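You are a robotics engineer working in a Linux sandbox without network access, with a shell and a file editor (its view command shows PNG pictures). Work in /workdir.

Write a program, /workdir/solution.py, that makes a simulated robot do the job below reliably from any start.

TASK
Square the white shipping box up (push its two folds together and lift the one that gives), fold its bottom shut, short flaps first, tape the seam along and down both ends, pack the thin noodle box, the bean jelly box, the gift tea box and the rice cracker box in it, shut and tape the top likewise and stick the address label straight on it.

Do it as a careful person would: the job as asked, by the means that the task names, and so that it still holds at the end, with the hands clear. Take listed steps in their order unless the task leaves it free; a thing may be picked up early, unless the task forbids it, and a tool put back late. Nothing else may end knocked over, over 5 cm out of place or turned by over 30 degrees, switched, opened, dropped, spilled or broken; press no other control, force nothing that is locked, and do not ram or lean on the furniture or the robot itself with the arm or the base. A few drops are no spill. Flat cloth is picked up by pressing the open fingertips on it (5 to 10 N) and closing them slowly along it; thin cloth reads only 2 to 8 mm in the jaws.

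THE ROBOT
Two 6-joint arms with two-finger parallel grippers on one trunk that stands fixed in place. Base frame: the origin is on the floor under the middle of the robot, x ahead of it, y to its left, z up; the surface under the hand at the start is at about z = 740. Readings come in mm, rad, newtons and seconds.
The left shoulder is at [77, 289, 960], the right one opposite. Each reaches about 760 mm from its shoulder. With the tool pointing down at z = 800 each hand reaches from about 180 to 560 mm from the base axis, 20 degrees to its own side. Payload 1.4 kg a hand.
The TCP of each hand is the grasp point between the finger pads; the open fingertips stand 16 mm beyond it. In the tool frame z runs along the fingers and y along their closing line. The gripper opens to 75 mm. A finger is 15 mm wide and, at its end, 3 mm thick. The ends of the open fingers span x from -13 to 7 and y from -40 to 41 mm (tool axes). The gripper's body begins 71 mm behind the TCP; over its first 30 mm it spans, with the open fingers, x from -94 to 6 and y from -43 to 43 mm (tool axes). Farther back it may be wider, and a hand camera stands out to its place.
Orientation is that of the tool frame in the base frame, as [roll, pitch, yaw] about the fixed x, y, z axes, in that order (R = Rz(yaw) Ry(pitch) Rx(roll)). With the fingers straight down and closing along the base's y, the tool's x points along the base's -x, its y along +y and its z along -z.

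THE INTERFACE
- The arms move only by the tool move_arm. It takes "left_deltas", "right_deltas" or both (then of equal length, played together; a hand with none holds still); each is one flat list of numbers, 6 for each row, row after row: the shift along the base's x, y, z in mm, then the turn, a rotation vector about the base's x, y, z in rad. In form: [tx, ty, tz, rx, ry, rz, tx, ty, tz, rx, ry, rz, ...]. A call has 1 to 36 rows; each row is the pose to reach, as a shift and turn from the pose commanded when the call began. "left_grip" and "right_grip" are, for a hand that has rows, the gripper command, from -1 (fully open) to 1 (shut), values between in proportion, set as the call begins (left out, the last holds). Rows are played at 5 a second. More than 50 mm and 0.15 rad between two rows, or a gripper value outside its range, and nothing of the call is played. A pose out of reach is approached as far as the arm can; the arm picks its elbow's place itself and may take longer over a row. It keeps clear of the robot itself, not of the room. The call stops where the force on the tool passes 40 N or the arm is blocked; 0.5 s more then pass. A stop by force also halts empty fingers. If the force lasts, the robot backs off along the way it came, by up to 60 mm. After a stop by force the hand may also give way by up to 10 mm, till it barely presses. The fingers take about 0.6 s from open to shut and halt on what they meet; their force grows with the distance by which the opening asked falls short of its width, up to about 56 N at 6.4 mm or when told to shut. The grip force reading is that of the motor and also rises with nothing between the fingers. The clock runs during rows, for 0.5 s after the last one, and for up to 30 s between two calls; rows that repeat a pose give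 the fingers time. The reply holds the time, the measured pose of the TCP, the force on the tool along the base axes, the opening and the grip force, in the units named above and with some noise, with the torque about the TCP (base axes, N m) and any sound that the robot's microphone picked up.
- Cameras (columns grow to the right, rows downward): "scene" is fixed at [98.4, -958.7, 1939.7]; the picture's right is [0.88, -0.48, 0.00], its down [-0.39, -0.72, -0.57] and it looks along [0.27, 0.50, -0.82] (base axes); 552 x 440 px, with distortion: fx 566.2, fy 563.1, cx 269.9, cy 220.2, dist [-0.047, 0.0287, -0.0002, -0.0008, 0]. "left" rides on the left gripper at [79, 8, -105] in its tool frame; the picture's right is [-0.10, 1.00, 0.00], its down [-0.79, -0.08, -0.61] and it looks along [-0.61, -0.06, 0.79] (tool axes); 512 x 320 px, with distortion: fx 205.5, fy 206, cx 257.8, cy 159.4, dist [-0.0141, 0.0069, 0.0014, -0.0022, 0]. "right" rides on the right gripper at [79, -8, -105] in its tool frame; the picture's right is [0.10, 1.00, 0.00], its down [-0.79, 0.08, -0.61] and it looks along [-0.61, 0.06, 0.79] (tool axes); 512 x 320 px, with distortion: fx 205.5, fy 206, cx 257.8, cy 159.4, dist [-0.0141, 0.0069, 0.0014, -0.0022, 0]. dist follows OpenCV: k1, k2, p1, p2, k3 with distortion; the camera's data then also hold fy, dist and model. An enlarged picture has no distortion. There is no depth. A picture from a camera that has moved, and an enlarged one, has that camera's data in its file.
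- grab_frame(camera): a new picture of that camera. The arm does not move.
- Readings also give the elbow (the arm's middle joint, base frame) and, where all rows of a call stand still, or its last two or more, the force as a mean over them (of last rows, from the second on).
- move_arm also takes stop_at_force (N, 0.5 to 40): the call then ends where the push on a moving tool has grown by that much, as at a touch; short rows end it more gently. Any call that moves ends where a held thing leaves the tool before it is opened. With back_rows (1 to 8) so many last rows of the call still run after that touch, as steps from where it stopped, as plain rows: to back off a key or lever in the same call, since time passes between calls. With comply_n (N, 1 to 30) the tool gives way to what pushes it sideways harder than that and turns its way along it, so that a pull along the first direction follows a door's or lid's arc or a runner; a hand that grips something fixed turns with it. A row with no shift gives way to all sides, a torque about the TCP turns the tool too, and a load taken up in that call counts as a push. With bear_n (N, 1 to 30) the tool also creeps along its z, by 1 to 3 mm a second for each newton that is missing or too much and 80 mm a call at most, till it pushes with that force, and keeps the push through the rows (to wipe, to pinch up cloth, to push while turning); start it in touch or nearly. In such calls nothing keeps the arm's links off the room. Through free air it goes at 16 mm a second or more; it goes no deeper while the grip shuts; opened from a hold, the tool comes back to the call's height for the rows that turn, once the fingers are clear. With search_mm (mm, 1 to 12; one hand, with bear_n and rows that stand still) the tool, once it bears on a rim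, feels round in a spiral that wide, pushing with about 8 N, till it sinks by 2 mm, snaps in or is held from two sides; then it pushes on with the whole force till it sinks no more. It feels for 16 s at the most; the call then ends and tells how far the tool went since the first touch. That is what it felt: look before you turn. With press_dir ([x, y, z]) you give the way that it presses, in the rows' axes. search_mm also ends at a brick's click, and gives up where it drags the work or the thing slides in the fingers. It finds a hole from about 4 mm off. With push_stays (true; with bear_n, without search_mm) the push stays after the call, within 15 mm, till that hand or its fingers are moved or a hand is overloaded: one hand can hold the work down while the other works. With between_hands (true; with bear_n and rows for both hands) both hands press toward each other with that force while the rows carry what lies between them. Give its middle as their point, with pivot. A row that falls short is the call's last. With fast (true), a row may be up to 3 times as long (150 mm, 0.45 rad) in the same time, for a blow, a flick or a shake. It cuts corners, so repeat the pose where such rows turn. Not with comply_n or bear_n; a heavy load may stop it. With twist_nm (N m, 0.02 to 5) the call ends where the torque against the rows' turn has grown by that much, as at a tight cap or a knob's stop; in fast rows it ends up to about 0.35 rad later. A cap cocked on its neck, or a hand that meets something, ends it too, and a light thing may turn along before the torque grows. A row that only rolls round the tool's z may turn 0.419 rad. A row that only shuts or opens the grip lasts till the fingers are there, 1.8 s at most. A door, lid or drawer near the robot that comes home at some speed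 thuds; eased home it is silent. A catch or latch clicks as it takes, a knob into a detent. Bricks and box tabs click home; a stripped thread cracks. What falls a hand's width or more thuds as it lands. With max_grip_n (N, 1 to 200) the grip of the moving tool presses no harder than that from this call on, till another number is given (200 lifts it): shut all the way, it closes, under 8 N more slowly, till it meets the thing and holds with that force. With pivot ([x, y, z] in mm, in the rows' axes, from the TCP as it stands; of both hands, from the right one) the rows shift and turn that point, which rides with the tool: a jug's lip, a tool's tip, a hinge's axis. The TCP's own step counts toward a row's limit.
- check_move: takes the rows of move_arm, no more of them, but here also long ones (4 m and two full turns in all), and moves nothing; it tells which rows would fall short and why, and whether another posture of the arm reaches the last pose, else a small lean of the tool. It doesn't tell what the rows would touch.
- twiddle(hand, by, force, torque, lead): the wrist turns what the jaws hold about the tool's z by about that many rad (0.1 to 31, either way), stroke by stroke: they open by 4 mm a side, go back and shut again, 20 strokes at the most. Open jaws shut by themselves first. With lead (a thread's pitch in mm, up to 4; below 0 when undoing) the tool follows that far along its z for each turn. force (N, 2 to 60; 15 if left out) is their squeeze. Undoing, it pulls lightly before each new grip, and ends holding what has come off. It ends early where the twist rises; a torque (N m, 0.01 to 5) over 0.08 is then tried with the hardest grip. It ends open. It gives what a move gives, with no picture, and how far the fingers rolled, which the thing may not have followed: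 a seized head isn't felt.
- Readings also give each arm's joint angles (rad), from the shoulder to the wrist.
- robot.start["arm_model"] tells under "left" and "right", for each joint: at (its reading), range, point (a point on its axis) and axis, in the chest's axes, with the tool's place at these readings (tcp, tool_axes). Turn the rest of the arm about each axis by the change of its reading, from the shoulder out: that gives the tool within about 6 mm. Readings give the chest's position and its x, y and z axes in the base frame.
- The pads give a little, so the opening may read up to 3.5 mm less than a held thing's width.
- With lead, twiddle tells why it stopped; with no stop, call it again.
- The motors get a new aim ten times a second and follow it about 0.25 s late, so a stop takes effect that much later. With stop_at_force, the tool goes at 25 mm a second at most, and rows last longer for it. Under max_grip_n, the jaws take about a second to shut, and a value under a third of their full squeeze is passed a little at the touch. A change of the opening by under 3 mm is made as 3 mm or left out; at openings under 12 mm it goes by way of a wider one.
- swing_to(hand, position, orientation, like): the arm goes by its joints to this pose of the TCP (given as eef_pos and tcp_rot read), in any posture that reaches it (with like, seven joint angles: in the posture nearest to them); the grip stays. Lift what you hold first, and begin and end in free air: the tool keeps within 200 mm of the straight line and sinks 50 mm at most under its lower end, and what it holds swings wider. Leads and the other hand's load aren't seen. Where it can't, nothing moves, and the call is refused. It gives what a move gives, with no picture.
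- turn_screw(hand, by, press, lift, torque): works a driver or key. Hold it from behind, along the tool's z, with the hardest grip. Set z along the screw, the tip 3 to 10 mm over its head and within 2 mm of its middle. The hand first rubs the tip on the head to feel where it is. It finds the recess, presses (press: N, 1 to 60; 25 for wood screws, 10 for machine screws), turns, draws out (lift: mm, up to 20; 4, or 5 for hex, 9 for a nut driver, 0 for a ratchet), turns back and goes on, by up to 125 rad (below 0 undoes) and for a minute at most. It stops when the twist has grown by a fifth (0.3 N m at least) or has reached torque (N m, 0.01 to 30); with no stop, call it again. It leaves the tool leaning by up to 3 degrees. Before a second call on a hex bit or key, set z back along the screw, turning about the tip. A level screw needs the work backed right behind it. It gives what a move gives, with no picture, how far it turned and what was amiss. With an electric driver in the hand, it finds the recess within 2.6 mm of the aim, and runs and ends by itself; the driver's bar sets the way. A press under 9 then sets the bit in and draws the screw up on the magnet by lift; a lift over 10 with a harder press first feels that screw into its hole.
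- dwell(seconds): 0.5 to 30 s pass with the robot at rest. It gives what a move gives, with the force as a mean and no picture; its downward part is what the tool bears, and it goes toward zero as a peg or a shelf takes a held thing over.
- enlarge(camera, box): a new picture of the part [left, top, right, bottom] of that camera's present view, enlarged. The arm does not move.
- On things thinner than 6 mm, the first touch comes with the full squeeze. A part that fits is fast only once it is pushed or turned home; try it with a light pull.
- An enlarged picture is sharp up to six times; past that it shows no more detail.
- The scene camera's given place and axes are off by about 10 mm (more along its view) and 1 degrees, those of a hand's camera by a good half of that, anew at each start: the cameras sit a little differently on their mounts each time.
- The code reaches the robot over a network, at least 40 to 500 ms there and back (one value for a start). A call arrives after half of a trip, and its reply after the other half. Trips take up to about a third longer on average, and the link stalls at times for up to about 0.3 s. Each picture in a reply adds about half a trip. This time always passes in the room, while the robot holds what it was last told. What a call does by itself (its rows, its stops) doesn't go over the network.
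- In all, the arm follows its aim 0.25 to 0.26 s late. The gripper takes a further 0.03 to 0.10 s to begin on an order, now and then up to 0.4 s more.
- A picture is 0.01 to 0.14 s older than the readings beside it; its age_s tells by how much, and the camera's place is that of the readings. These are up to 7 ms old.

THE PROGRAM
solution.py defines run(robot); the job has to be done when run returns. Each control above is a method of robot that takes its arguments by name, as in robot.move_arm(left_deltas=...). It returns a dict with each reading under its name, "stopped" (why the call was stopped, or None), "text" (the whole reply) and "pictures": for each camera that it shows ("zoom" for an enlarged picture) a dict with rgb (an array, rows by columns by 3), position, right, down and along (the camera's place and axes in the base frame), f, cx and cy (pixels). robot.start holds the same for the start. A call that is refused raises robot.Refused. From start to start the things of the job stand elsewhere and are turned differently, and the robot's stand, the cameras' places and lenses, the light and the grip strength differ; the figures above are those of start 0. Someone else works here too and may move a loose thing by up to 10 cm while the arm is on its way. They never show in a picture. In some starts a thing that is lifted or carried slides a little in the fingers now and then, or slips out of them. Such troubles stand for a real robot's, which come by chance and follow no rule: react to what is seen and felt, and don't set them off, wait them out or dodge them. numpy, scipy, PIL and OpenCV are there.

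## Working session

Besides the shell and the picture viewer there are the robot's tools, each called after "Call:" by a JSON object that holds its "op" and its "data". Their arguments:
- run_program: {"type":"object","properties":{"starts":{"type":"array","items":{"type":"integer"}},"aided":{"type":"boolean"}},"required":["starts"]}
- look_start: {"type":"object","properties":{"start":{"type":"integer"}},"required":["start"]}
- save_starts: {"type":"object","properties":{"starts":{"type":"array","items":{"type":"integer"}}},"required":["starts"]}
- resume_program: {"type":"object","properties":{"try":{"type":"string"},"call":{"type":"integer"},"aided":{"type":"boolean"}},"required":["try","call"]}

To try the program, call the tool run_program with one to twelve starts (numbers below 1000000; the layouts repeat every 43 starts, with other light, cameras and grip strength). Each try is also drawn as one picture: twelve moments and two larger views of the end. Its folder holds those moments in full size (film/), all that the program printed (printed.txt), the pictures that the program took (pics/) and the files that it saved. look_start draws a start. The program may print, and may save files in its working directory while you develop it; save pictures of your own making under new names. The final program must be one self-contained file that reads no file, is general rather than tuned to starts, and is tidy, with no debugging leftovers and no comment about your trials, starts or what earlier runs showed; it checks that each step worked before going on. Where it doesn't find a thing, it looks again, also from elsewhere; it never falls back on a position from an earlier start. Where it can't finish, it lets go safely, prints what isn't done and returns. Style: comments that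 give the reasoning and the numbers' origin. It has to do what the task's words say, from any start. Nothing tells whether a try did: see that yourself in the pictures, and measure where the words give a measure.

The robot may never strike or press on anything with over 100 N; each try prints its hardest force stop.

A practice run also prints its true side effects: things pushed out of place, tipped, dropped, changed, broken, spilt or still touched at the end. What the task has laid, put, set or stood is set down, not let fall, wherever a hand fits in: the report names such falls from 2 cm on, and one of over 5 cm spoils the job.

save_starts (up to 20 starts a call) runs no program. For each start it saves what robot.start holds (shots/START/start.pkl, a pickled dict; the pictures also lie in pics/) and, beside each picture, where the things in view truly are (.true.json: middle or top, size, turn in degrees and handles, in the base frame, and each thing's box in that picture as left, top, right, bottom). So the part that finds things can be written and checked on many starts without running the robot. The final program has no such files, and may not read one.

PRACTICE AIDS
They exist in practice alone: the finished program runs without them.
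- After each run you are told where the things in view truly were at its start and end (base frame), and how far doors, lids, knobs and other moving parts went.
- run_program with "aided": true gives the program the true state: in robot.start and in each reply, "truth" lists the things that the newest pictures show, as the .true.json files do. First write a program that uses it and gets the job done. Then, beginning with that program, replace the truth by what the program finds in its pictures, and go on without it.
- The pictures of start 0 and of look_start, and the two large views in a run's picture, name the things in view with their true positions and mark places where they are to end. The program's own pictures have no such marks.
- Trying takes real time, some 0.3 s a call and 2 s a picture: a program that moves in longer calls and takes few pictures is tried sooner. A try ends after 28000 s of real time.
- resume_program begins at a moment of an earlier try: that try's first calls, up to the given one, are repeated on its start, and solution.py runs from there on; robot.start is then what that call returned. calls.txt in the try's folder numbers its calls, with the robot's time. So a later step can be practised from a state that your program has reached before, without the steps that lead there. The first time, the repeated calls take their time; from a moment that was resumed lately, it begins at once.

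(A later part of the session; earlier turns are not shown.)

```bash
cd /workdir; cat src/steps1.py
```

```text
from survey import *

LONG, WIDE = 240.0, 170.0           # the carton between its creases; the card adds 3.5 mm all round
SIDE = {'left': -1, 'right': 1}


def part_of(pose, offset, size):
    """The block that lies at `offset` in the frame of a thing with this pose."""
    return Block(np.r_[pose[:2] + turn(Z, pose[2])[:2, :2] @ offset, pose[2]], size)


def flat_block(pose):
    return part_of(pose, (85, 0), (416, 274, 14))


def gun_blocks(pose):
    return [part_of(pose, (-90, -18), (128, 22, 45)), part_of(pose, (38, 9), (100, 100, 58)), part_of(pose, (110, -25), (88, 75, 58))]


def apart(some, others):
    return min(min(a.distance(b.outline()).min(), b.distance(a.outline()).min()) for a in some for b in others)


def poking(toward, lean, swing=0.0):
    """Fingers leaning `lean` degrees, their tips' edge level, pointing `toward` but turned `swing` degrees away from the robot."""
    away = cross(Z, toward) * np.sign(cross(Z, toward)[0])
    ahead = cosd(swing) * toward + sind(swing) * away
    return tool(sind(lean) * ahead - cosd(lean) * Z, sind(swing) * toward - cosd(swing) * away)


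# The outline of the shut fingers: points on their four edges, from the tip up (tool axes).
SHUT_FINGERS = np.array([(x, s * (3 + 0.33 * d), -d) for d in range(0, 50, 2) for s in (-1, 1)
                         for x in (6, -np.interp(d, [0, 24, 38, 52], [7, 22, 33, 50]))])


def against(p, n, R, edge):
    """The pose in which the shut fingers, their tip beside p, touch a wall that faces n and ends at the height `edge`."""
    points = SHUT_FINGERS @ R.T
    return by_tip(p - (points[points[:, 2] <= edge - p[2]] @ n).min() * n, R)


def raised(pose, by):
    return pose[0] + by * Z, pose[1]


class GunHold:
    """A grip on the gun's handle, `along` mm from the gun's middle, the fingers leaning toward the roll."""
    WEIGHT, CENTRE, ROLLER = 4.7, vec(22, -3, 29), vec(141.5, -50.5, 29)

    def __init__(self, along, lean, camera):
        self.grip = vec(along, -18, 29)
        self.axes = tool(sind(lean) * X - cosd(lean) * Z, camera * X)          # the tool's axes in the gun's

    def in_tool(self, point):
        return (point - self.grip) @ self.axes

    def lying(self, gun, up=0.0, tilt=0.0):
        """The hand's pose at a gun that lies on the table."""
        G = turn(Z, gun[2])
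        return vec(gun[0], gun[1], TABLE + up) + G @ self.grip, G @ turn(X, tilt) @ self.axes

    def rolling(self, roller, backward, lean, push=0 * Z):
        """The hand's pose with the roller at this point and the gun upright, its top leaning away from `backward`."""
        down = -cosd(lean) * Z - sind(lean) * backward
        side = cross(-Z, backward)
        R = np.c_[down, cross(side, down), side] @ self.axes
        return roller - R @ self.in_tool(self.ROLLER), R, push


# Only with the camera toward the roll do the wrist's limits allow taping; the gun has to be parked to suit that grip.
TAPING = GunHold(-53, 18, 1)


class Opening(Survey):
    def obstacles(self, but=None):
        feeder = part_of(self.label, (14, 0), (143, 120, 76))           # with the label's overhang
        return [feeder] + [item for name, item in self.goods.items() if name != but]

    def outward(self, h, p, lean, x=None):
        """Fingers leaning away from the arm's foot, which lengthens its reach."""
        ahead = unit((p - self.arm[h].base) * [1, 1, 0])
        return tool(sind(lean) * ahead - cosd(lean) * Z, -ahead - Z if x is None else x)

    def spare(self, h, pose, blocks, gap=0.0):
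        """How far the arm, with its hand at this pose, stays from the blocks."""
        balls = np.vstack(self.arm[h].parts(self.arm[h].posture(pose)[0], gap)[:7])
        return min((block.distance(balls[:, :3]) - balls[:, 3]).min() for block in blocks)

    def in_reach(self, h, pose):
        """A pose in free air, shifted toward the arm's foot or away from it as far as its reach demands."""
        inward = unit((self.arm[h].base - pose[0]) * [1, 1, 0])
        inward *= 1 if np.hypot(*(pose[0] + pose[1] @ WRIST - self.arm[h].base)[:2]) > 330 else -1
        shifted = lambda by: [(pose[0] + by * inward, pose[1])]
        return shifted(*self.choose(h, shifted, [(by,) for by in range(0, 200, 10)], 0.1))[0]

    def above(self, h, pose, height):
        return self.in_reach(h, raised(pose, TABLE + height - pose[0][2]))

    # ------------------------------------------------------------ making room

    def choose_station(self):
        """Where the carton is worked on: near the table's edge, clear of the things on the left, and in the left arm's reach."""
        def merit(station):
            things = self.obstacles()
            turning = min(block.distance(vec(*station[:2], TABLE)) for block in things) - 152       # half the carton's diagonal
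            spare = min(apart([flat_block(station)], things) - 5, turning - 10, self.left_lean(station)[1])
            return min(spare, 20) - abs(station[1] + 235) / 8 - station[0] / 8

        nearest = np.clip(self.edge + 115, 400, 450)
        stations = [vec(x, y, -90) for x in (nearest, nearest + 20) for y in range(-295, -210, 10)]
        self.station = max((s for s in stations if np.linalg.norm(s[:2] - self.arm['left'].base[:2]) < 685), key=merit)

    def choose_parking(self):
        """A pose for the gun, right of the carton and of the hand at its fold, in which the taping grip can take it."""
        keep_off = [flat_block(self.flat), part_of(self.station, (115, 0), (476, 274, 14))]
        spots = []
        for out in range(430, 521, 15):
            for bearing in range(-76, -39, 3):
                for yaw in bearing + vec(70, 76, 84):
                    grip = self.arm['right'].base + turn(Z, bearing) @ (out * X)
                    gun = np.r_[(grip - turn(Z, yaw) @ TAPING.grip)[:2], yaw]
                    if gun[0] + 22 > self.edge + 35:                    # its weight well on the table
                        spots.append((min(apart(gun_blocks(gun), keep_off), 35) - abs(bearing + 55) / 3 - abs(out - 460) / 8, gun))
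        for _, gun in sorted(spots, key=lambda spot: -spot[0]):
            if self.room('right', [TAPING.lying(gun, up) for up in (0, 45)]) > 0.14:
                return gun
        raise Trouble('there is no place to park the tape gun')

    def take_gun(self, hold, tilt=0.0):
        """Grips the gun where it lies. Returns False if it is not as expected, so that the caller plans anew."""
        at = lambda up: hold.lying(self.gun, up, tilt)
        self.swing(right=self.above('right', at(0), 150), hold=1, grip={'right': -0.7})
        before, self.gun = self.gun, self.find_gun(self.look('right'), self.gun)
        if np.abs(self.gun - before)[:3].max() > 10:
            return False
        self.move(right=at(45))
        self.settle(right=at(45))
        self.move(right=at(2), speed=50)
        self.grip('right', 1, 6, max_grip_n=200)
        if not 14 < self.gap('right') < 28:                             # the handle is 22 mm thick
            self.grip('right', -0.7)
            self.move(right=at(60))
            return False
        self.arm['right'].load = (hold.WEIGHT, hold.in_tool(hold.CENTRE))
        return True

    def lay_gun(self, hold, gun):
        self.move(right=hold.lying(gun, 22))
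        self.settle(right=hold.lying(gun, 22), within=3, tries=1)
        self.move(right=hold.lying(gun, 2), speed=40)
        self.arm['right'].load, self.arm['right'].works_at = (0.0, 0 * Z), TIP * Z
        self.move(right=hold.lying(gun, 1))
        self.grip('right', -0.7)
        self.move(right=[hold.lying(gun, 45), self.above('right', hold.lying(gun), 150)], hold=1)
        self.gun = gun

    def shift_gun(self, targets):
        """Carries the gun, just off the table, to the first of the targets that is in reach."""
        for _ in range(4):
            way = lambda target, hold, tilt: [hold.lying(self.gun, 0, tilt), hold.lying(self.gun, 45, tilt), hold.lying(target), hold.lying(target, 45)]
            target, hold, tilt = self.choose('right', way, [(target, GunHold(-72, lean, -1), tilt) for tilt in (0, -6, -12, -18)
                                                            for target in targets for lean in (0, 15, 30, 43)], 0.1)
            self.note('shift gun', self.gun, target, hold.axes[:, 2], tilt)  #dev
            if self.take_gun(hold, tilt):
                self.move(right=hold.lying(self.gun, 24, tilt), speed=60)
                self.lay_gun(hold, target)
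                self.gun = self.find_gun(self.look('right'), target)
                self.note('gun lies', self.gun, truth=True)  #dev
                if np.linalg.norm(self.gun[:2] - target[:2]) < 15 and abs(self.gun[2] - target[2]) < 6:
                    return
        raise Trouble('the tape gun does not go where it should')

    def make_room(self):
        self.home = self.gun
        self.choose_station()
        self.parking = self.choose_parking()
        self.shift_gun([self.parking])

    def dragging(self, h, start, shift, others, gap=0.0):
        """The way on which the fingertips, pressed on a thing's top, draw it along; None if there is no room for the hand."""
        end, push = start + shift, 1.5 * unit(shift) - 5 * Z
        for lean in range(0, 57, 8):
            at = lambda p, push=0 * Z: (*by_tip(p, self.outward(h, start, lean)), push)
            way = [at(start + 30 * Z), at(start + 8 * Z), at(start - 2 * Z, -5 * Z), at(start - 2 * Z, push), at(end - 2 * Z, push), at(end), at(end + 50 * Z)]
            if self.room(h, way, gap) > 0.08 and min(self.spare(h, at(p), others, gap) for p in (start, (start + end) / 2, end)) > 5:
                return way
        return None

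    def drag(self, grip, **ways):
        self.swing(**{h: self.above(h, way[0], 150) for h, way in ways.items()}, grip={h: grip for h in ways})
        self.move(**{h: way[0] for h, way in ways.items()})
        self.move(**{h: way[1:] for h, way in ways.items()}, speed=70)

    def left_stop(self, flat, how, off=0.0, up=0.0, push=0.0):
        """The left fingertips at the left fold; on the table they press down, so that they do not ride over it."""
        block = flat_block(flat)
        tip = block.c - (208 + off) * block.u + up * Z
        return (*by_tip(tip, poking(block.u, *how)), push * block.u - (up <= 0) * (2 + push / 5) * Z)

    def left_lean(self, flat):
        """The lean and swing in which the left hand best gets at the left fold, and how far it then stays from other things."""
        options = []
        for how in ((30, 0), (32, 25), (32, 45), (38, 0), (38, 25), (38, 45), (46, 25), (30, -20), (22, 0)):
            room = self.room('left', [self.left_stop(flat, how, *at) for at in ((10, 25), (-15, 0))])
            spare = min(100 * room, self.spare('left', self.left_stop(flat, how, 10), self.obstacles()))
            options.append((how, min(spare, 20)))
            if spare > 12:
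                break
        return max(options, key=lambda option: option[1])

    def drag_flat(self):
        """Draws the flat carton toward the station: by both ends if there is room for the left hand, which also turns it."""
        others, block = self.obstacles() + gun_blocks(self.gun), flat_block(self.flat)
        for share in (1, 0.6, 0.3):
            goal = flat_block(self.flat + share * (self.station - self.flat))
            way = lambda h, along: self.dragging(h, block.at(along, 0, min(0, along + 35) / 28), goal.at(along) - block.at(along), others, 75)
            for along in (175, 140, 100):
                left, right = way('left', -along), way('right', along)
                if left and right:
                    self.note('two', share, along)  #dev
                    return self.drag(-1, left=left, right=right)
        self.drag(-1, right=self.dragging('right', block.at(0), 50 * block.u + 30 * unit(goal.c - block.c), others, 75))

    def lay_out(self):
        """Brings the flat carton to the station."""
        for _ in range(9):
            self.rest()
            views = self.look()
            self.flat = self.find_flat(views)
            if self.check_goods(views):
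                self.choose_station()
            miss = np.abs(self.flat - self.station)
            self.note('flat', self.flat, self.station, truth=True)  #dev
            if miss[:2].max() < 16 and miss[2] < 6 and self.left_lean(self.flat)[1] > 3:
                return
            self.drag_flat()
        raise Trouble('the flat carton does not slide to the working place')

    # ------------------------------------------------------------ squaring

    def right_fold(self, flat, how, angle, off=0.0, push=0.0, up=0.0):
        """The right fingertips on the right fold when the carton has opened to this angle."""
        block = flat_block(flat)
        steep = np.interp(angle, [2, 70, 90, 110], [1, 35, 60, 75])     # along the diagonal at first, then from above
        out = cosd(steep) * block.u + sind(steep) * Z
        corner = block.c + (38 + WIDE * cosd(angle)) * block.u + (2.5 + WIDE * sind(angle) + up) * Z
        return (*by_tip(corner + off * out, poking(-block.u, *how)), -push * out)

    def crack_open(self, height):
        """Pushes the two folds together and lifts the right one. Returns how the hands stand, or None if it stayed flat.

        height: of the right fingertips over the table. They have to meet the crease itself: 2 mm higher they
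        slip over the fold, lower they only push the under layer."""
        flat = self.flat.copy()
        lean = self.left_lean(flat)[0]
        how = self.choose('right', lambda *how: [self.right_fold(flat, how, a, 12) for a in (2, 50, 90, 140)], [(20, 0), (20, 15), (22, 30)], 0.1)
        stop, fold = (lambda *a: self.left_stop(flat, lean, *a)), (lambda *a, **k: self.right_fold(flat, how, *a, **k))
        self.swing(left=self.above('left', stop(10), 110), right=self.above('right', fold(2, 9), 110), grip={'left': 1, 'right': 1})
        self.move(left=stop(10, 20), right=fold(2, 9, up=12))
        self.move(left=stop(10, -1), right=fold(2, 9, up=-13), speed=40)
        crease = self.tip('right')[2] + height
        up = crease - TABLE - 8.4
        for _ in range(8):
            self.move(right=fold(2, 6, up=up), speed=40)
            miss = crease - self.tip('right')[2]
            if abs(miss) < 0.5:
                break
            up += 0.8 * miss
        self.note('crease', crease, _, miss)  #dev
        self.move(left=stop(-14, -1), speed=20)                         # pushes the carton on to the right fingertips
        flat[:2] += 5 * flat_block(flat).u[:2]
        self.move(left=stop(0, -1, 5), right=fold(2, push=5, up=up))
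        self.move(left=stop(0, -1, 11), right=fold(5, push=11), hold=1)
        span = lambda: np.linalg.norm(self.tip('right') - self.tip('left'))
        before = span()
        if before > 390:
            self.move(left=[stop(0, -1, push) for push in (22, 22, 22, 11, 11)],
                      right=[fold(a, push=push) for a, push in ((7, 22), (17, 22), (17, 22), (20, 11), (36, 11))], speed=50, hold=1)
        self.note('span', before, before - span(), truth=True)  #dev
        if 10 < before - span() < 35:                                   # open to 38 degrees, the diagonal is 22 mm shorter
            return stop, fold
        self.move(left=stop(0, -2, 3), right=fold(20, push=3), speed=60)
        self.move(left=[stop(8, 30), stop(8, 90)], right=[fold(15, 30), fold(15, 30, up=60)], speed=50)
        return None

    def square(self):
        """Opens the flat carton to a tube, and bends it on to its stop: it springs back by about 45 degrees."""
        for height in (8.6, 7.8, 9.3, 8.4, 7.0, 10.0):
            self.lay_out()
            hands = self.crack_open(height)
            if hands:
                break
            self.rest()
        else:
            raise Trouble('the flat carton does not open')
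        stop, fold = hands
        self.move(left=stop(0, -2, 5), right=[fold(a, push=6) for a in (45, 58, 70, 82)], speed=70)
        self.move(left=stop(0, -1, 1), right=fold(93, push=9))
        self.move(left=[stop(12, 15), stop(45, 90), stop(160, 170)])
        self.move(right=[fold(a, push=7) for a in (105, 120, 134)], speed=60, hold=10)
        self.note('over', truth=True)  #dev
        self.move(right=[fold(a, push=push) for a, push in ((120, 4), (105, 2), (97, 0))] + [fold(97, up=25)], speed=50)
        self.move(right=self.above('right', fold(97), 260))
        self.rest()
        self.find_box(TUBE, guess=self.flat)

    def tumble(self, pinch, high, low, ahead, bias=0.0):
        """Tips the carton a quarter turn away from the robot: pinched off its middle by its ends, it swings by its own weight.

        pinch: across and height of the fingertips; they rise to `high`, go `ahead` of the station and sink to `low`.
        bias: how much higher the right ones take it."""
        box, station = self.box, Block(self.station, (0, 0, 0))

        def at(h, how, p, u, off=0.0, push=0.0):
            inward = -SIDE[h] * u
            return (*by_tip(p - (LONG / 2 + 4 + off) * inward, poking(inward, *how)), push * inward)

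        start = {h: box.c + pinch[0] * box.v + (pinch[1] + SIDE[h] * bias / 2) * Z for h in HANDS}
        top = station.at(0, ahead, high)
        end = station.at(0, ahead, low)
        over = lambda p: p * [1, 1, 0] + (TABLE + 200) * Z
        how = {h: self.choose(h, lambda *how: [at(h, how, over(start[h]), box.u, 50), at(h, how, start[h], box.u), at(h, how, top, station.u),
                                               at(h, how, over(end), station.u, 50)],
                              [(a, s) for s in (0, 20, 35) for a in (38, 46, 54)]) for h in HANDS}
        taking = lambda *a, **k: {h: at(h, how[h], start[h], box.u, *a, **k) for h in HANDS}
        both = lambda p, *a, **k: {h: at(h, how[h], p, station.u, *a, **k) for h in HANDS}
        self.swing(**{h: self.in_reach(h, at(h, how[h], over(start[h]), box.u, 50)) for h in HANDS}, grip={'left': 1, 'right': 1})
        self.move(**taking(12))
        self.settle(**taking(12))
        self.move(**taking(-6), speed=30)
        self.move(**taking(push=8))
        self.note('pinch', truth=True)  #dev
        self.move(**both(top, push=8), speed=60, hold=6)
        self.note('top', truth=True)  #dev
        self.move(**both(end, push=8), speed=30)
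        self.move(**{h: [both(end)[h], both(end, 30)[h]] for h in HANDS}, speed=60)
        self.move(**{h: self.in_reach(h, pose) for h, pose in both(over(end), 50).items()})
        self.rest()
```

```bash
cd /workdir; cat src/steps2.py
```

```text
from steps1 import *


class Flaps:
    """Poses of the hands at the flaps of the upright carton; the top of `box` is where the flaps lie when shut."""

    def __init__(self, box):
        self.box, self.u, self.v = box, box.u, box.v
        self.low_left = tool(-Z + 1.54 * box.u + 0.14 * box.v, -Z)      # leaning 57 degrees, for the left arm's reach

    def upright(self, lean):
        return turn(self.u, lean) @ tool(-Z, -self.v)

    def short(self, h, angle, push=0.0, off=0.0, up=0.0):
        """A hand at its short flap: the left one with shut fingers, the right one with the outer of its open fingers.

        From 45 degrees on the tips slide toward the crease, so that their friction holds the light carton down."""
        out = SIDE[h] * self.u
        along, normal = cosd(angle) * Z - sind(angle) * out, cosd(angle) * out + sind(angle) * Z
        tip = self.box.at(0, -14, up - 5.5) + LONG / 2 * out + np.interp(angle, [45, 90], [70, 62]) * along + (off + 2) * normal
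        if h == 'left':
            return (*by_tip(tip + 4 * normal, self.low_left), -push * normal)
        return (*by_tip(tip - 37.5 * out, self.upright(np.interp(angle, [0, 90], [20, 10]))), -push * normal)

    def bridge(self, up, push=0.0, along=0.0):
        """The open right hand in the middle, one finger on each short flap."""
        return (*by_tip(self.box.at(along, -14, up - 3.5), self.upright(10 + max(0, up) / 8)), -push * Z)

    def slanted(self, lean, out):
        return turn(self.u, out) @ tool(-sind(lean) * self.u - cosd(lean) * Z, Z)

    def long_held(self, side, angle, back=0.0, down=0.0):
        """The left hand holding a long flap (side -1: the near one) by its left end."""
        fold = turn(side * self.u, angle)
        R = fold @ tool(sind(82) * self.u - cosd(82) * Z, -Z)
        return self.box.at(0, side * 87, -2) + fold @ (66 * Z - 103 * self.u) - back * R[:, 2], R, -down * Z

    def on_near(self, up, push, across):
        return (*by_tip(self.box.at(50, across, 2.5 + up), self.slanted(25, 25)), -push * Z)

    def on_both(self, up, push=0.0, across=0.0, along=-65.0):
        """The left hand, half open, one finger on either side of the seam."""
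        return (*by_tip(self.box.at(along, across, 4.5 + up), tool(sind(55) * self.u - cosd(55) * Z, -Z)), -push * Z)


class Closing(Opening):
    # ------------------------------------------------------------ folding

    def straighten(self, state):
        """Sets the carton square on the station, held by two adjoining flaps: sheared by 7 degrees, it would buckle under the folding."""
        def hands(pose, shear=0.0, off=0.0, up=0.0):
            box = Block(pose, state.size + up * Z)
            at = Flaps(box)
            return dict(left=(box.at(-65 - 87 * sind(shear), -87 * cosd(shear), off - 16), tool(sind(52) * box.u - cosd(52) * Z, -Z)),
                        right=(box.at(LONG / 2, 0, off - 22), turn(Z, -shear) @ at.upright(30)))

        for slack in (1, 1.3, 1.6, 2):
            self.find_box(state)
            pose, shear = self.box.pose, self.shear
            if (np.abs(np.r_[pose - self.station, shear]) < slack * vec(12, 12, 4, 2.5)).all():
                return
            self.swing(**{h: self.in_reach(h, p) for h, p in hands(pose, shear, 60).items()}, grip={'left': -0.2, 'right': -0.2})
            self.move(**hands(pose, shear), speed=60)
            self.move(**hands(pose, shear), hold=4, grip={'left': 1, 'right': 1}, max_grip_n=200)
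            self.note('straighten', self.gap('left'), self.gap('right'))  #dev
            if min(self.gap(h) for h in HANDS) > 1.5:                   # both have their flap
                way = [hands(pose, shear, up=4), hands(self.station, -1, up=4), hands(self.station, -1)]
                self.move(**{h: [w[h] for w in way] for h in HANDS}, speed=50, spin=0.2)
                self.box = Block(self.station, state.size)
            self.move(**{h: self.goal(h) for h in HANDS}, hold=3, grip={'left': 0, 'right': 0})
            self.move(**{h: self.in_reach(h, raised(self.goal(h), 60)) for h in HANDS})
            self.rest()
        raise Trouble('the carton does not stay square on its place')

    def fold_short_flaps(self):
        """A flap needs about 4 N, far more than the carton's friction bears, so both are folded at once and alike."""
        at = Flaps(self.box)
        both = lambda *ways: {h: [at.short(h, *w) for w in ways] for h in HANDS}
        self.swing(left=at.short('left', 0, 0, 70)[:2], right=at.short('right', 0, 0, 110, 35)[:2], grip={'left': 1, 'right': -1})
        self.move(**both((0, 0, 25, 35), (0, 0, 15)))
        self.settle(**{h: at.short(h, 0, 0, 15) for h in HANDS}, within=2, tries=1)
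        self.move(**both((0,), (8, 2), (25, 2.7)), speed=40)
        self.move(**both((45, 3.3), (65, 4)), speed=50)
        self.move(**both((80, 4.5), (94, 4.5)), speed=50)
        push = 4.5
        while push < 9 and self.tip('left')[2] > at.box.at(0)[2] - 1:   # the right finger has to pass over this flap
            push += 0.7
            self.move(left=at.short('left', 94, push))
        # The carton follows the sliding finger by some mm. Sunk 20 mm, the fingers' wedges still hold both flaps if they are 13 mm off.
        self.move(right=at.bridge(2, 3, -14), speed=40)
        self.move(right=at.bridge(-20, 5, -5), speed=40)
        self.move(left=[at.short('left', 70, 0, 5), at.short('left', 40, 0, 60)], speed=80)
        self.note('bridge', push, self.tip('right') - at.box.at(0), look='left')  #dev

    def bend_long_flap(self, at, side):
        """Gripped and turned about its crease, the flap does not push the carton away. Returns False if it jams on a short flap."""
        self.move(left=at.long_held(side, 0, 70), grip={'left': -0.2})
        self.move(left=at.long_held(side, 0), speed=60)
        self.grip('left', 1, max_grip_n=200)
        self.note('long flap', side, self.gap('left'), self.pose('left')[0] - self.goal('left')[0])  #dev
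        bends = self.gap('left') > 1.5
        if bends:
            self.move(left=[at.long_held(side, a, 0, 3) for a in (10, 22, 35)], spin=0.4)
            bends = (self.pose('left')[0] - self.goal('left')[0])[2] < 13          # a jammed flap lifts the carton and the hand
        if not bends:
            self.move(left=[at.long_held(side, a) for a in (20, 0)])
            self.grip('left', 0)
            self.move(left=at.long_held(side, 0, 70))
        if side < 0:                                                    # the near flap now traps the short ones
            self.move(right=[at.bridge(0), at.bridge(120)], speed=100)
            self.rest('right')
        if bends:
            self.move(left=[at.long_held(side, a, 0, 3) for a in (50, 64, 75)], spin=0.4)
            self.move(left=[at.long_held(side, a, 0, 1) for a in (60, 42)])
            self.grip('left', 0)
            self.move(left=at.long_held(side, 42, 70))
        return bends

    def press_flaps(self, at):
        """Presses the half-bent long flaps flat. The left hand stays on them."""
        self.move(left=self.in_reach('left', at.on_both(105, 0, 15, -70)), grip={'left': -1})
        self.swing(right=at.on_near(100, 0, -70)[:2], grip={'right': 1})
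        self.move(right=[at.on_near(*w) for w in ((75, 0, -62), (55, 2, -52), (25, 5, -42), (0, 11, -38))], speed=50)
        self.move(left=[at.on_both(*w, -70) for w in ((70, 0, 18), (50, 3, 15), (25, 6, 6), (0, 10, 0))], speed=50)
        self.move(left=at.on_both(0, 18, 0, -70), right=at.on_near(0, 0, -38))
        self.move(right=at.on_near(90, 0, -60))
        self.move(left=at.on_both(0, 10, 0, -70), grip={'left': 0})
        self.move(left=at.on_both(0, 20))
        self.rest('right')

    def shut(self, standing, shut):
        """Folds the four upper flaps of the carton, which takes it from one state to the other."""
        self.straighten(standing)
        for _ in range(3):
            self.box = Block(self.box.pose, shut.size)
            self.fold_short_flaps()
            at = Flaps(self.box)
            if all(self.bend_long_flap(at, side) for side in (-1, 1)):
                break
            self.rest()
            self.find_box(standing)
        else:
            raise Trouble('the long flaps do not fold over the short ones')
        self.note('tent', truth=True)  #dev
        self.press_flaps(at)
        self.note('pressed', self.tip('left') - at.box.at(0))  #dev
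        self.follow_box(shut, 'right')

    # ------------------------------------------------------------ taping

    def fetch_gun(self):
        for _ in range(4):
            if self.room('right', [TAPING.lying(self.gun)]) < 0:
                self.shift_gun([self.parking])
            if self.take_gun(TAPING):
                self.arm['right'].works_at = TAPING.in_tool(TAPING.ROLLER)
                self.move(right=self.above('right', TAPING.lying(self.gun), 175), speed=80)
                return
        raise Trouble('the tape gun cannot be picked up')

    def park_gun(self):
        self.swing(right=self.above('right', TAPING.lying(self.parking), 175))
        self.lay_gun(TAPING, self.parking)
        self.rest('right')

    def stroke(self, end):
        """Lays tape from 52 mm down the right end over the top, as far as `end`, and cuts it."""
        box, at = self.box, Flaps(self.box)
        u = box.u
        gun = lambda along, up, lean, push=0 * Z: TAPING.rolling(box.at(along, 0, up), u, lean, push)
        self.swing(right=gun(190, -30, 25)[:2])
        self.note('gun up', truth=True, look='right')  #dev
        low = -52 if box.size[2] > 150 else -47                         # on the shut carton, clear of the bottom's tape
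        self.move(right=gun(150, low, 25), speed=60)
        self.settle(right=gun(150, low, 25)[:2])
        self.move(right=gun(134, low, 25), speed=30)
        # 6.5 N make the tape stick, 9 N would tip the carton; the roller goes wide round the corner so as not to catch it.
        self.move(right=[gun(134, low, 25, -6.5 * u), gun(134, -5, 25, -6.5 * u), gun(134, 8, 25, -4 * u), gun(132, 22, 25, -1 * u)], speed=25)
        self.move(right=[gun(118, 22, 15), gun(108, 17, 10), gun(105, 14, 5, -5 * Z), gun(20, 12, 0, -7 * Z)], speed=35)
        self.move(left=[at.on_both(0), at.on_both(35), at.on_both(50, along=-220)])
        self.rest('left')
        self.move(right=gun(end, 12, 0, -7 * Z), speed=40)
        self.move(right=[gun(end, 12, lean, -6 * Z) for lean in (15, 25, 32, 38)], spin=0.25, hold=2)     # tipping it cuts the tape
        self.move(right=[gun(end, 12, 35), gun(end, 60, 20), gun(220, 60, 15)], speed=120)

    def spin(self, state, yaw):
        """Turns the shut carton clockwise by about a quarter, to this yaw: the hands push opposite walls, each near its leading corner."""
        box = self.box
        n = max((box.u, box.v, -box.u, -box.v), key=lambda d: d @ turn(Z, 170)[:, 0])
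        half, lever = (LONG / 2 + 2, 55) if abs(n @ box.u) > 0.9 else (WIDE / 2 + 4, 85)
        by = -((box.yaw - yaw) % 180)
        shift = Block(self.station, box.size).c - box.c

        def at(h, lean, s, off=0.0, up=0.0):
            out = turn(Z, s * by) @ n * -SIDE[h]
            p = box.at(0, 0, -22) + s * shift + half * out + lever * cross(out, Z)
            p, R = against(p, out, self.outward(h, p, lean, None if h == 'left' else -out), box.at(0)[2])
            return p + off * out + up * Z, R

        way = lambda h, lean: ([at(h, lean, 0, 18, 50), at(h, lean, 0, 18)] + [at(h, lean, s) for s in np.linspace(0, 1, 7)]
                               + [at(h, lean, 1, 18), at(h, lean, 1, 18, 50)])
        ways = {h: way(h, *self.choose(h, lambda lean: way(h, lean), [(lean,) for lean in leans]))
                for h, leans in (('left', (40, 50, 60, 70)), ('right', (0, 10, 20, 30, 40)))}
        self.swing(**{h: w[0] for h, w in ways.items()}, grip={'left': 1, 'right': 1})
        self.move(**{h: w[1:] for h, w in ways.items()}, speed=70)
        self.rest()
        self.find_box(state, guess=(*self.station[:2], yaw))

    def tape(self, state):
        """The gun reaches only the right end, so the seam gets two overlapping strips, with a half turn between them."""
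        self.fetch_gun()
        self.stroke(-95)
        self.park_gun()
        self.find_box(state)
        self.note('strip', truth=True)  #dev
        self.save(f'strip{state.size[2]:.0f}')  #dev
        for yaw in (0, -90):
            self.spin(state, yaw)
        self.save(f'spun{state.size[2]:.0f}')  #dev
        self.fetch_gun()
        at = Flaps(self.box)
        self.swing(left=self.in_reach('left', at.on_both(55)), grip={'left': 0})
        self.move(left=[at.on_both(0), at.on_both(0, 20)], speed=80)
        self.stroke(0)
        self.park_gun()
        self.find_box(state)

    # ------------------------------------------------------------ turning over

    def tip_over(self, before, after, *how):
        for _ in range(3):
            self.tumble(*how)
            if self.find_box(before, after, guess=self.station) is after:
                return
        raise Trouble('the carton does not tip over')

    def stand_up(self):
        """From the tube to standing on its top flaps, the bottom flaps up."""
        self.tip_over(TUBE, STANDING, (-33, 35), 193, 168, -50, 5)

    def turn_over(self):
        self.tip_over(BOTTOM_UP, LYING, (-60, 117), 200, 148, 15)
        self.tip_over(LYING, OPEN, (3, 40), 113, 92, -48)
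```

```bash
cd /workdir; cat src/steps3.py; cat dev2.py
```

```text
from steps2 import *


def holding(item, hold, up=0.0, roll=0.0):
    """The hand's pose at an item, `up` mm higher and rolled about the item's length.

    hold: which way along the item the hand faces, its lean along and its tilt across it, and the tips' offset."""
    way, lean, tilt, offset = hold
    ahead, (_, width, height) = way * item.u, item.size
    tips = max(height - 20, 8 + (width / 2 + 4) * abs(sind(tilt))) * Z + offset * ahead
    rolled = turn(item.u, roll)
    return by_tip(item.c + (up + width / 2 * abs(sind(roll))) * Z + rolled @ tips,
                  rolled @ turn(item.u, tilt) @ tool(sind(lean) * ahead - cosd(lean) * Z, -ahead))


def pinching(tip, ahead, slant, pitch):
    """The fingers one over the other on a label that runs `ahead`, coming in at a slant and pitched down."""
    along = turn(Z, slant) @ ahead
    return by_tip(tip, turn(cross(Z, ahead), pitch) @ tool(along, cross(Z, along)))


# The label's red band, in the frame of the label as it lies on the shut carton.
BAND = Shape(RED, border(*[(x, y, SHUT.size[2]) for x, y in ((57, -38), (57, 38), (43, 38), (43, -38), (57, -38))]), 5)


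class Job(Closing):
    # ------------------------------------------------------------ packing

    def fits(self, h, item, hold, others):
        """Whether the hand reaches the item in this way without touching anything."""
        pose, gap = holding(item, hold), item.size[1] + 16
        if np.hypot(*(pose[0] + pose[1] @ WRIST - self.arm[h].base)[:2]) > 540:         # the arm at full stretch
            return False
        parts = hand_parts(pose, gap)
        hand, body = np.vstack(parts), np.vstack(parts[2:])
        if min([(block.distance(hand[:, :3]) - hand[:, 3]).min() for block in others]
               + [(np.minimum(item.distance(body[:, :3]), body[:, 2] - TABLE) - body[:, 3]).min()]) < 4:
            return False
        return self.room(h, [pose, holding(item, hold, 60)], gap) > 0.06 and self.spare(h, pose, others, gap) > 3

    def hold_for(self, h, item, others):
        """The plainest hold in which this hand can take the item, or None. The right hand has to hold it square, to fit into the carton."""
        out = unit((item.c - self.arm[h].base) * [1, 1, 0])
        holds = [(way, lean * away, tilt * np.sign(item.v @ out), offset * away) for way in (1, -1) for away in [np.sign(way * item.u @ out)]
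                 for lean in ((0, -12, 12, -24, 24, 34, 44) if h == 'left' else (0,)) for tilt in ((0, 7, 14) if h == 'left' else (0,)) for offset in (0, -12)]
        effort = lambda hold: np.abs(hold[1:]) @ [1, 2.5, 2] - 10 * hold[0] * item.u @ out
        return next((hold for hold in sorted(holds, key=effort) if self.fits(h, item, hold, others)), None)

    def relay_for(self, item, hold, others):
        """A free place where the left hand can set the item down and the right hand can take it, or None."""
        middle = self.station[:2] + [-20, 250]
        spots = [(x, y, yaw) for x, y in grid(middle, 170, 20) for yaw in range(-150, 91, 15)]
        for x, y, yaw in sorted(spots, key=lambda s: np.hypot(*(s[:2] - middle)) + abs(s[2]) / 2):
            spot = Block((x, y, yaw + 90 * (hold[0] - 1)), item.size)
            rim = spot.outline()
            if rim[:, 0].min() > self.edge + 10 and min(block.distance(rim).min() for block in others) > 20:
                if self.fits('left', spot, hold, others) and self.hold_for('right', spot, others):
                    return spot
        return None

    def around_item(self, name):
        return self.obstacles(name) + [self.box]

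    def next_move(self):
        """The item to deal with next, in the listed order as far as the hands can get at them, and how."""
        for name, item in self.goods.items():
            others = self.around_item(name)
            hold = self.hold_for('right', item, others)
            if hold:
                return self.put_in, name, hold
            hold = self.hold_for('left', item, others)
            spot = hold and self.relay_for(item, hold, others)
            if spot:
                return self.hand_on, name, hold, spot
        return self.draw_near, max(self.goods, key=lambda name: apart([self.goods[name]], self.around_item(name)))

    def still_there(self, h, name):
        """Looks at the item from the approaching hand. Returns False if it has to be planned for anew."""
        before = self.goods[name]
        self.goods[name] = item = self.find_item(name, self.look(h), before.pose)
        return np.linalg.norm(item.c - before.c) < 8 and abs(item.yaw - before.yaw) < 6

    def take(self, h, name, hold):
        at = lambda up: holding(self.goods[name], hold, up)
        width = self.goods[name].size[1]
        self.swing(**{h: self.above(h, at(0), 260 if h == 'right' else 150)}, grip={h: 1 - (width + 18) / 37.5})
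        self.move(**{h: at(60)}, hold=1)
        if not self.still_there(h, name):
            return False
        self.move(**{h: at(40)})
        self.settle(**{h: at(40)})
        self.move(**{h: at(0)}, speed=60)
        self.settle(**{h: at(0)}, within=2, tries=1)
        self.grip(h, 1, 8, max_grip_n=14)                               # enough for 100 g, and it leaves no dent
        self.note('gripped', name, self.gap(h), width)  #dev
        if abs(self.gap(h) - width + 1) > 5:
            self.grip(h, 1 - (width + 18) / 37.5)
            self.move(**{h: at(60)}, speed=70)
            return False
        self.move(**{h: at(55)}, speed=70)
        return True

    def put(self, h, item, hold, floor=0.0, roll=0.0):
        at = lambda up: holding(item, hold, floor + up, roll)
        self.move(**{h: at(25)}, speed=100)
        self.settle(**{h: at(25)})
        self.move(**{h: at(1)}, speed=40)
        self.grip(h, 1 - (item.size[1] + 9) / 37.5, max_grip_n=200)
        self.move(**{h: at(45)}, speed=70)

    def hand_on(self, name, hold, spot):
        """The left hand, which does not reach the carton, sets the item down for the right one."""
        if self.take('left', name, hold):
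            self.move(left=self.above('left', self.goal('left'), 130))
            self.swing(left=self.above('left', holding(spot, hold), 130))
            self.put('left', spot, hold)
            self.goods[name] = spot
        self.move(left=self.above('left', self.goal('left'), 150))
        self.rest('left')

    def draw_near(self, name):
        """Draws an item that no hand can grip toward the middle of the left arm's reach."""
        item = self.goods[name]
        way = self.dragging('left', item.at(0), 70 * unit(vec(400, 250, TABLE) - item.c), self.around_item(name))
        if not way:
            raise Trouble('no hand gets at the ' + name)
        self.drag(1, left=way)
        self.rest('left')
        self.check_goods(self.look_aside())

    def put_in(self, name, hold):
        """Two stacks, lengthwise and side by side; the hand leans 10 degrees toward the middle to clear the flaps."""
        if self.take('right', name, hold):
            item, box = self.goods[name], self.box
            side = min(self.stacks, key=self.stacks.get)
            yaw = box.yaw + 180 * (item.u @ box.u < 0)
            there = lambda across: Block((*box.at(0, side * across)[:2], yaw), item.size)
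            roll = 10 * side * np.sign(there(0).u @ box.u)
            over, entering = holding(there(0), hold, box.size[2] + 16), holding(there(20), hold, 120, roll / 2)
            self.move(right=self.above('right', self.goal('right'), over[0][2] - TABLE))
            self.swing(right=over)
            self.settle(right=over)
            self.move(right=entering, speed=100)
            self.put('right', there(35), hold, self.stacks[side], roll)
            self.move(right=[entering, over], speed=120)
            self.stacks[side] += item.size[2]
            del self.goods[name]
            self.note('packed', name, look='right', truth=True)  #dev
        else:
            self.move(right=self.above('right', self.goal('right'), 260))
        self.rest('right')

    def pack(self):
        self.stacks = {1: 7.0, -1: 7.0}                                 # two layers of card
        self.straighten(OPEN)
        self.check_goods(self.look_aside())
        for _ in range(24):
            step, *how = self.next_move()
            self.note(step.__name__, *[getattr(x, 'pose', x) for x in how])  #dev
            step(*how)
            if not self.goods:
                return
        raise Trouble('the hands do not get at the ' + ' and the '.join(self.goods))

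    # ------------------------------------------------------------ the label

    def on_feeder(self, slant, pitch, back, up=0.0):
        """The left hand at the label's overhanging end, its tips `back` mm from the label's middle."""
        ahead = turn(Z, self.label[2]) @ X
        return pinching(vec(*self.label[:2], TABLE + 75 + up + (back - 42) * pitch / 75) - back * ahead, ahead, slant, pitch)

    def on_lid(self, slant, along, up):
        return pinching(self.box.at(along, 42, up), self.box.u, slant, 25)

    def take_label(self):
        """Pinches the label's free end and peels it off the feeder. Returns the slant at which the fingers hold it."""
        def ease(how):
            taking = [self.on_feeder(*how, *at) for at in ((80, 40), (72,), (42,))]
            room = min(self.room('left', taking, 30), self.room('left', [self.on_lid(how[0], -22, 72), self.on_lid(how[0], -41, 12)]))
            spare = min(self.spare('left', pose, [self.box], 30) for pose in taking)
            return min(room / 0.1, spare / 15, 1) - abs(how[0] + 35) / 200 - how[1] / 100

        for _ in range(3):
            before, how = self.label, max(((slant, pitch) for slant in range(-65, -24, 10) for pitch in (15, 24, 33)), key=ease)
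            self.swing(left=self.in_reach('left', self.on_feeder(*how, 90, 60)), hold=1, grip={'left': 0.2})
            self.label = self.find_label(self.look('left'), self.label)
            if np.abs(self.label - before).max() < 10:
                break
        self.note('label', self.label, how, ease(how))  #dev
        for back, speed in ((72, 150), (42, 40)):
            self.move(left=self.on_feeder(*how, back), speed=speed)
            self.settle(left=self.on_feeder(*how, back))
        self.grip('left', 1, 8, max_grip_n=20)
        self.move(left=self.on_feeder(*how, 52, 12), speed=20)
        self.move(left=self.in_reach('left', self.on_feeder(*how, 95, 60)), speed=30)
        self.note('label off', look='left', truth=True)  #dev
        return how[0]

    def stick_label(self):
        """As the instruction card shows it: on top, along the seam and beside it."""
        self.spin(SHUT, -3)                                             # the seam now points where the left hand can lay the label
        box, slant = self.box, self.take_label()
        self.swing(left=self.on_lid(slant, -22, 72))
        self.settle(left=self.on_lid(slant, -22, 72))
        self.note('label held', look='right')  #dev
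        # The far end droops and lands first; the hand then draws back as it sinks, so that the label lies down taut.
        self.move(left=[self.on_lid(slant, *w) for w in ((-22, 58), (-32, 40), (-38, 25), (-41, 12))], speed=30)
        dab = lambda along, up, push=0: (*by_tip(box.at(along, 42, up), tool(0.2 * box.u - Z, -box.u)), -push * Z)
        dabs = lambda *places: [dab(along, *w) for along in places for w in ((13,), (0, 6), (0, 6), (13,))]
        self.swing(right=dab(45, 70)[:2], grip={'right': -0.3})
        self.note('label laid', look='right')  #dev
        self.move(right=dabs(45, 15, 5)[:-1], speed=60)
        self.grip('left', 0.75, max_grip_n=200)
        p, R = self.goal('left')
        self.move(left=(p - 27 * R[:, 2] + 3 * Z, R), speed=25)
        self.move(left=(p - 27 * R[:, 2] + 60 * (box.v + Z), R), speed=80)
        self.rest('left')
        self.move(right=[dab(5, 13)] + dabs(-20, -47) + [dab(-47, 60)], speed=60)
        self.rest()
        self.find_box(SHUT)
        box = self.box
        band = self.find('the label on the carton', lambda views: around(BAND, views, (*box.at(0, 42)[:2], box.yaw), 0.5), self.look()).pose
        self.note('band', band[:3], box.pose, truth=True)  #dev
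        if abs(band[2] - box.yaw) > 10:
            print('The label is not straight.')

    def return_gun(self):
        """Lays the gun where it was, or as near to that as the arm reaches."""
        inward = unit(self.arm['right'].base[:2] - self.home[:2])
        self.shift_gun([self.home + [*(nearer * inward), -turned] for nearer, turned in ((0, 0), (10, 8), (20, 12), (28, 18))])
        self.rest()

    def steps(self):
        return [('finding the things', self.survey), ('making room', self.make_room), ('squaring the box', self.square),
                ('standing it up', self.stand_up), ('folding the bottom shut', lambda: self.shut(STANDING, BOTTOM_UP)),
                ('taping the bottom', lambda: self.tape(BOTTOM_UP)), ('turning the box over', self.turn_over), ('packing', self.pack),
                ('folding the top shut', lambda: self.shut(OPEN, SHUT)), ('taping the top', lambda: self.tape(SHUT)),
                ('sticking the label on', self.stick_label), ('putting the tape gun back', self.return_gun)]
"""development wrapper for the src modules"""
import sys; sys.path.insert(0,'/workdir/src')
from steps3 import *
import glob, pickle, os, time, traceback
np.set_printoptions(precision=1,suppress=True,linewidth=220)
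_log=[None]
def log(*a):
    if _log[0] is None: _log[0]=open('log.txt','a')
    print(*a,file=_log[0],flush=True)
def dev(Base):
  class Dev(Base):
    def __init__(s,robot,state=None):
        if state is None: s.calls=0; s.truth={}; Base.__init__(s,robot); s.see(robot.start); s.scene=robot.start['pictures']['scene']
        else: s.__dict__.update(pickle.load(open(state,'rb'))); s.robot=robot
        s.shots=0
    def see(s,r):
        s.fresh=set()
        for t in r.get('truth') or []: k=t['name'].replace('white shipping ',''); s.truth[k]=t; s.fresh.add(k)
    def call(s,name,**a):
        r=Base.call(s,name,**a); s.calls+=1; s.see(r)
        for l in r['text'].split('\n'):
            if l.startswith('heard'): log('   ~',l,'call',s.calls)
        if name=='move_arm':
            with open('moves.txt','a') as f:
                w=[x for x in traceback.extract_stack() if '/src/steps' in x.filename or 'survey' in x.filename][-1:]
                print(s.calls,s.now['clock'],*[f'{x.name}:{x.lineno}' for x in w],*[f"{h[0]} tip={s.tip(h)} d={s.read_pose(h)[0]-s.told[h][0]} F={s.force(h)} g={s.gap(h)}" for h in HANDS if h+'_deltas' in a],r['stopped'] or '',file=f)
        if name in ('grab_frame','enlarge'):
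            pic=dict(r['pictures']['zoom' if name=='enlarge' else a['camera']]); pic['cam']=a['camera']
            pic['tag']='>'.join(f.name for f in traceback.extract_stack()[:-1] if '/src/' in f.filename and f.name not in ('look','<listcomp>'))[-40:]
            pic['state']={k:v for k,v in s.now.items() if k not in ('pictures','arm_model')}; pic['truth']=dict(s.truth); pic['fresh']=s.fresh; pic['error']={h:s.arm[h].error for h in HANDS}; pic['load']={h:s.arm[h].load for h in HANDS}; pic['call']=s.calls
            pickle.dump(pic,open(f'shot{s.shots:03d}.pkl','wb')); s.shots+=1
        return r
    trace=()
    def move(s,*a,**k):
        Base.move(s,*a,**k)
        w=traceback.extract_stack()[-2]
        if w.name in s.trace: s.note(f'{w.name}:{w.lineno}',*[f"{h[0]} {s.tip(h)} e={s.pose(h)[0]-s.goal(h)[0]}" for h in HANDS if h in k],truth=True)
    def save(s,name):
        pickle.dump({k:v for k,v in s.__dict__.items() if k!='robot'},open(name+'.ck','wb')); log('## checkpoint',name,'call',s.calls,'t',s.now['clock'])
    def note(s,*a,truth=False,look=False,zoom=None):
        log(f"[{s.calls} {s.now['clock']:.0f}s]",*[round(x,2) if isinstance(x,float) else x for x in a])
        if look: s.look(look)
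        if truth:
            s.zoom(zoom if zoom is not None else vec(*getattr(s,'station',(400,-250))[:2],820),520); s.angles(); s.tell(a[0])
    def tell(s,tag):
        T=s.truth; g=lambda k:(np.int32(T[k].get('centre',T[k].get('top'))).tolist(),int(T[k]['yaw']),T[k].get('tilt')) if k in s.fresh else None
        if 'gun' in tag:
            log('      true gun',g('blue tape gun'),'expected',s.pose('right')[0]+s.pose('right')[1]@TAPING.in_tool(29*Z) if s.arm['right'].load[0] else '','gap',s.gap('right'))
        if tag=='packed': log('      true',[g(k) for k in GOODS])
        if tag in('band','label off'): log('      true label',g('address label'))
        if tag in('box','flat','pinch','top'):
            P=lambda k:vec(*T[k]['centre']); F=s.fresh
            if {'box left wall','box right wall'}<=F: log('      true box',(P('box left wall')+P('box right wall'))/2,round(heading(P('box right wall')-P('box left wall')),1))
    def rep(s,tag='',hs=HANDS):
        for h in ([hs] if isinstance(hs,str) else hs):
            p,R=s.pose(h); g,G=s.goal(h)
            log(f"{tag} t={s.now['clock']} {h[0]} tip={s.tip(h)} e={p-g} er={np.degrees(logm(R@G.T))} F={s.force(h)} g={s.gap(h)}")
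    def shot(s,cam='scene'): s.call('grab_frame',camera=cam)
    def zoom(s,p,size=300):
        c=s.scene; d=np.array(p)-c['position']; z=d@c['along']; u=c['cx']+c['f']*(d@c['right'])/z; v=c['cy']+c['f']*(d@c['down'])/z; k=size/2*c['f']/z
        s.call('enlarge',camera='scene',box=[int(x) for x in (max(0,u-k*1.25),max(0,v-k),min(552,u+k*1.25),min(440,v+k))])
    def angles(s,tag=''):
        log('   ang',tag,' '.join(f"{k.replace('box ','').replace(' flap','').replace(' bottom','B').replace(' top','T').replace(' wall','W')}={t['now']:.0f}" for k,t in sorted(s.truth.items()) if 'now' in t and k in s.fresh),
            *[(k,t.get('centre',t.get('top')),t['yaw'],t.get('tilt')) for k,t in s.truth.items() if k in s.fresh and k=='box'])
  return Dev
def auto(robot,last=99,trace=(),first=None):
    """goes on from whichever checkpoint s<k> has the present clock"""
    if robot.start['clock']<1: return go(robot,None,0,last,trace)
    for f in sorted(glob.glob('/workdir/runs/*/s*.ck'),reverse=True):
        n=pickle.load(open(f,'rb'))['now']
        if abs(n['clock']-robot.start['clock'])<3 and all(np.abs(np.subtract(n[h+'_joint angles'],robot.start[h+'_joint angles'])).max()<0.006 for h in HANDS) and abs(n['chest position'][0]-robot.start['chest position'][0])<0.5:
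            log('from',f); return go(robot,f[len('/workdir/runs/'):-3],first if first is not None else int(os.path.basename(f)[1:-3])+1,last,trace)
    log('no checkpoint')
def go(robot,ck=None,first=0,last=99,trace=()):
    """runs the steps first..last; ck = checkpoint file of an earlier try"""
    b=dev(Job)(robot,ck and f'/workdir/runs/{ck}.ck'); b.trace=trace
    for k,(name,step) in enumerate(b.steps()):
        if first<=k<=last:
            log('==',k,name)
            try: step()
            except Exception as e:
                log('FAILED',name,repr(e)[:300],' '.join(f'{f.name}:{f.lineno}' for f in traceback.extract_tb(e.__traceback__) if '/src/' in f.filename))
                b.note('end',truth=True); b.shot(); return b
            b.save(f's{k}')
    log('DONE'); return b
def resumed(robot,run):
    """the checkpoint of that run whose clock is the present one"""
    for f in glob.glob(f'/workdir/runs/{run}/*.ck'):
        if abs(pickle.load(open(f,'rb'))['now']['clock']-robot.start['clock'])<3: return f[len('/workdir/runs/'):-3]
```

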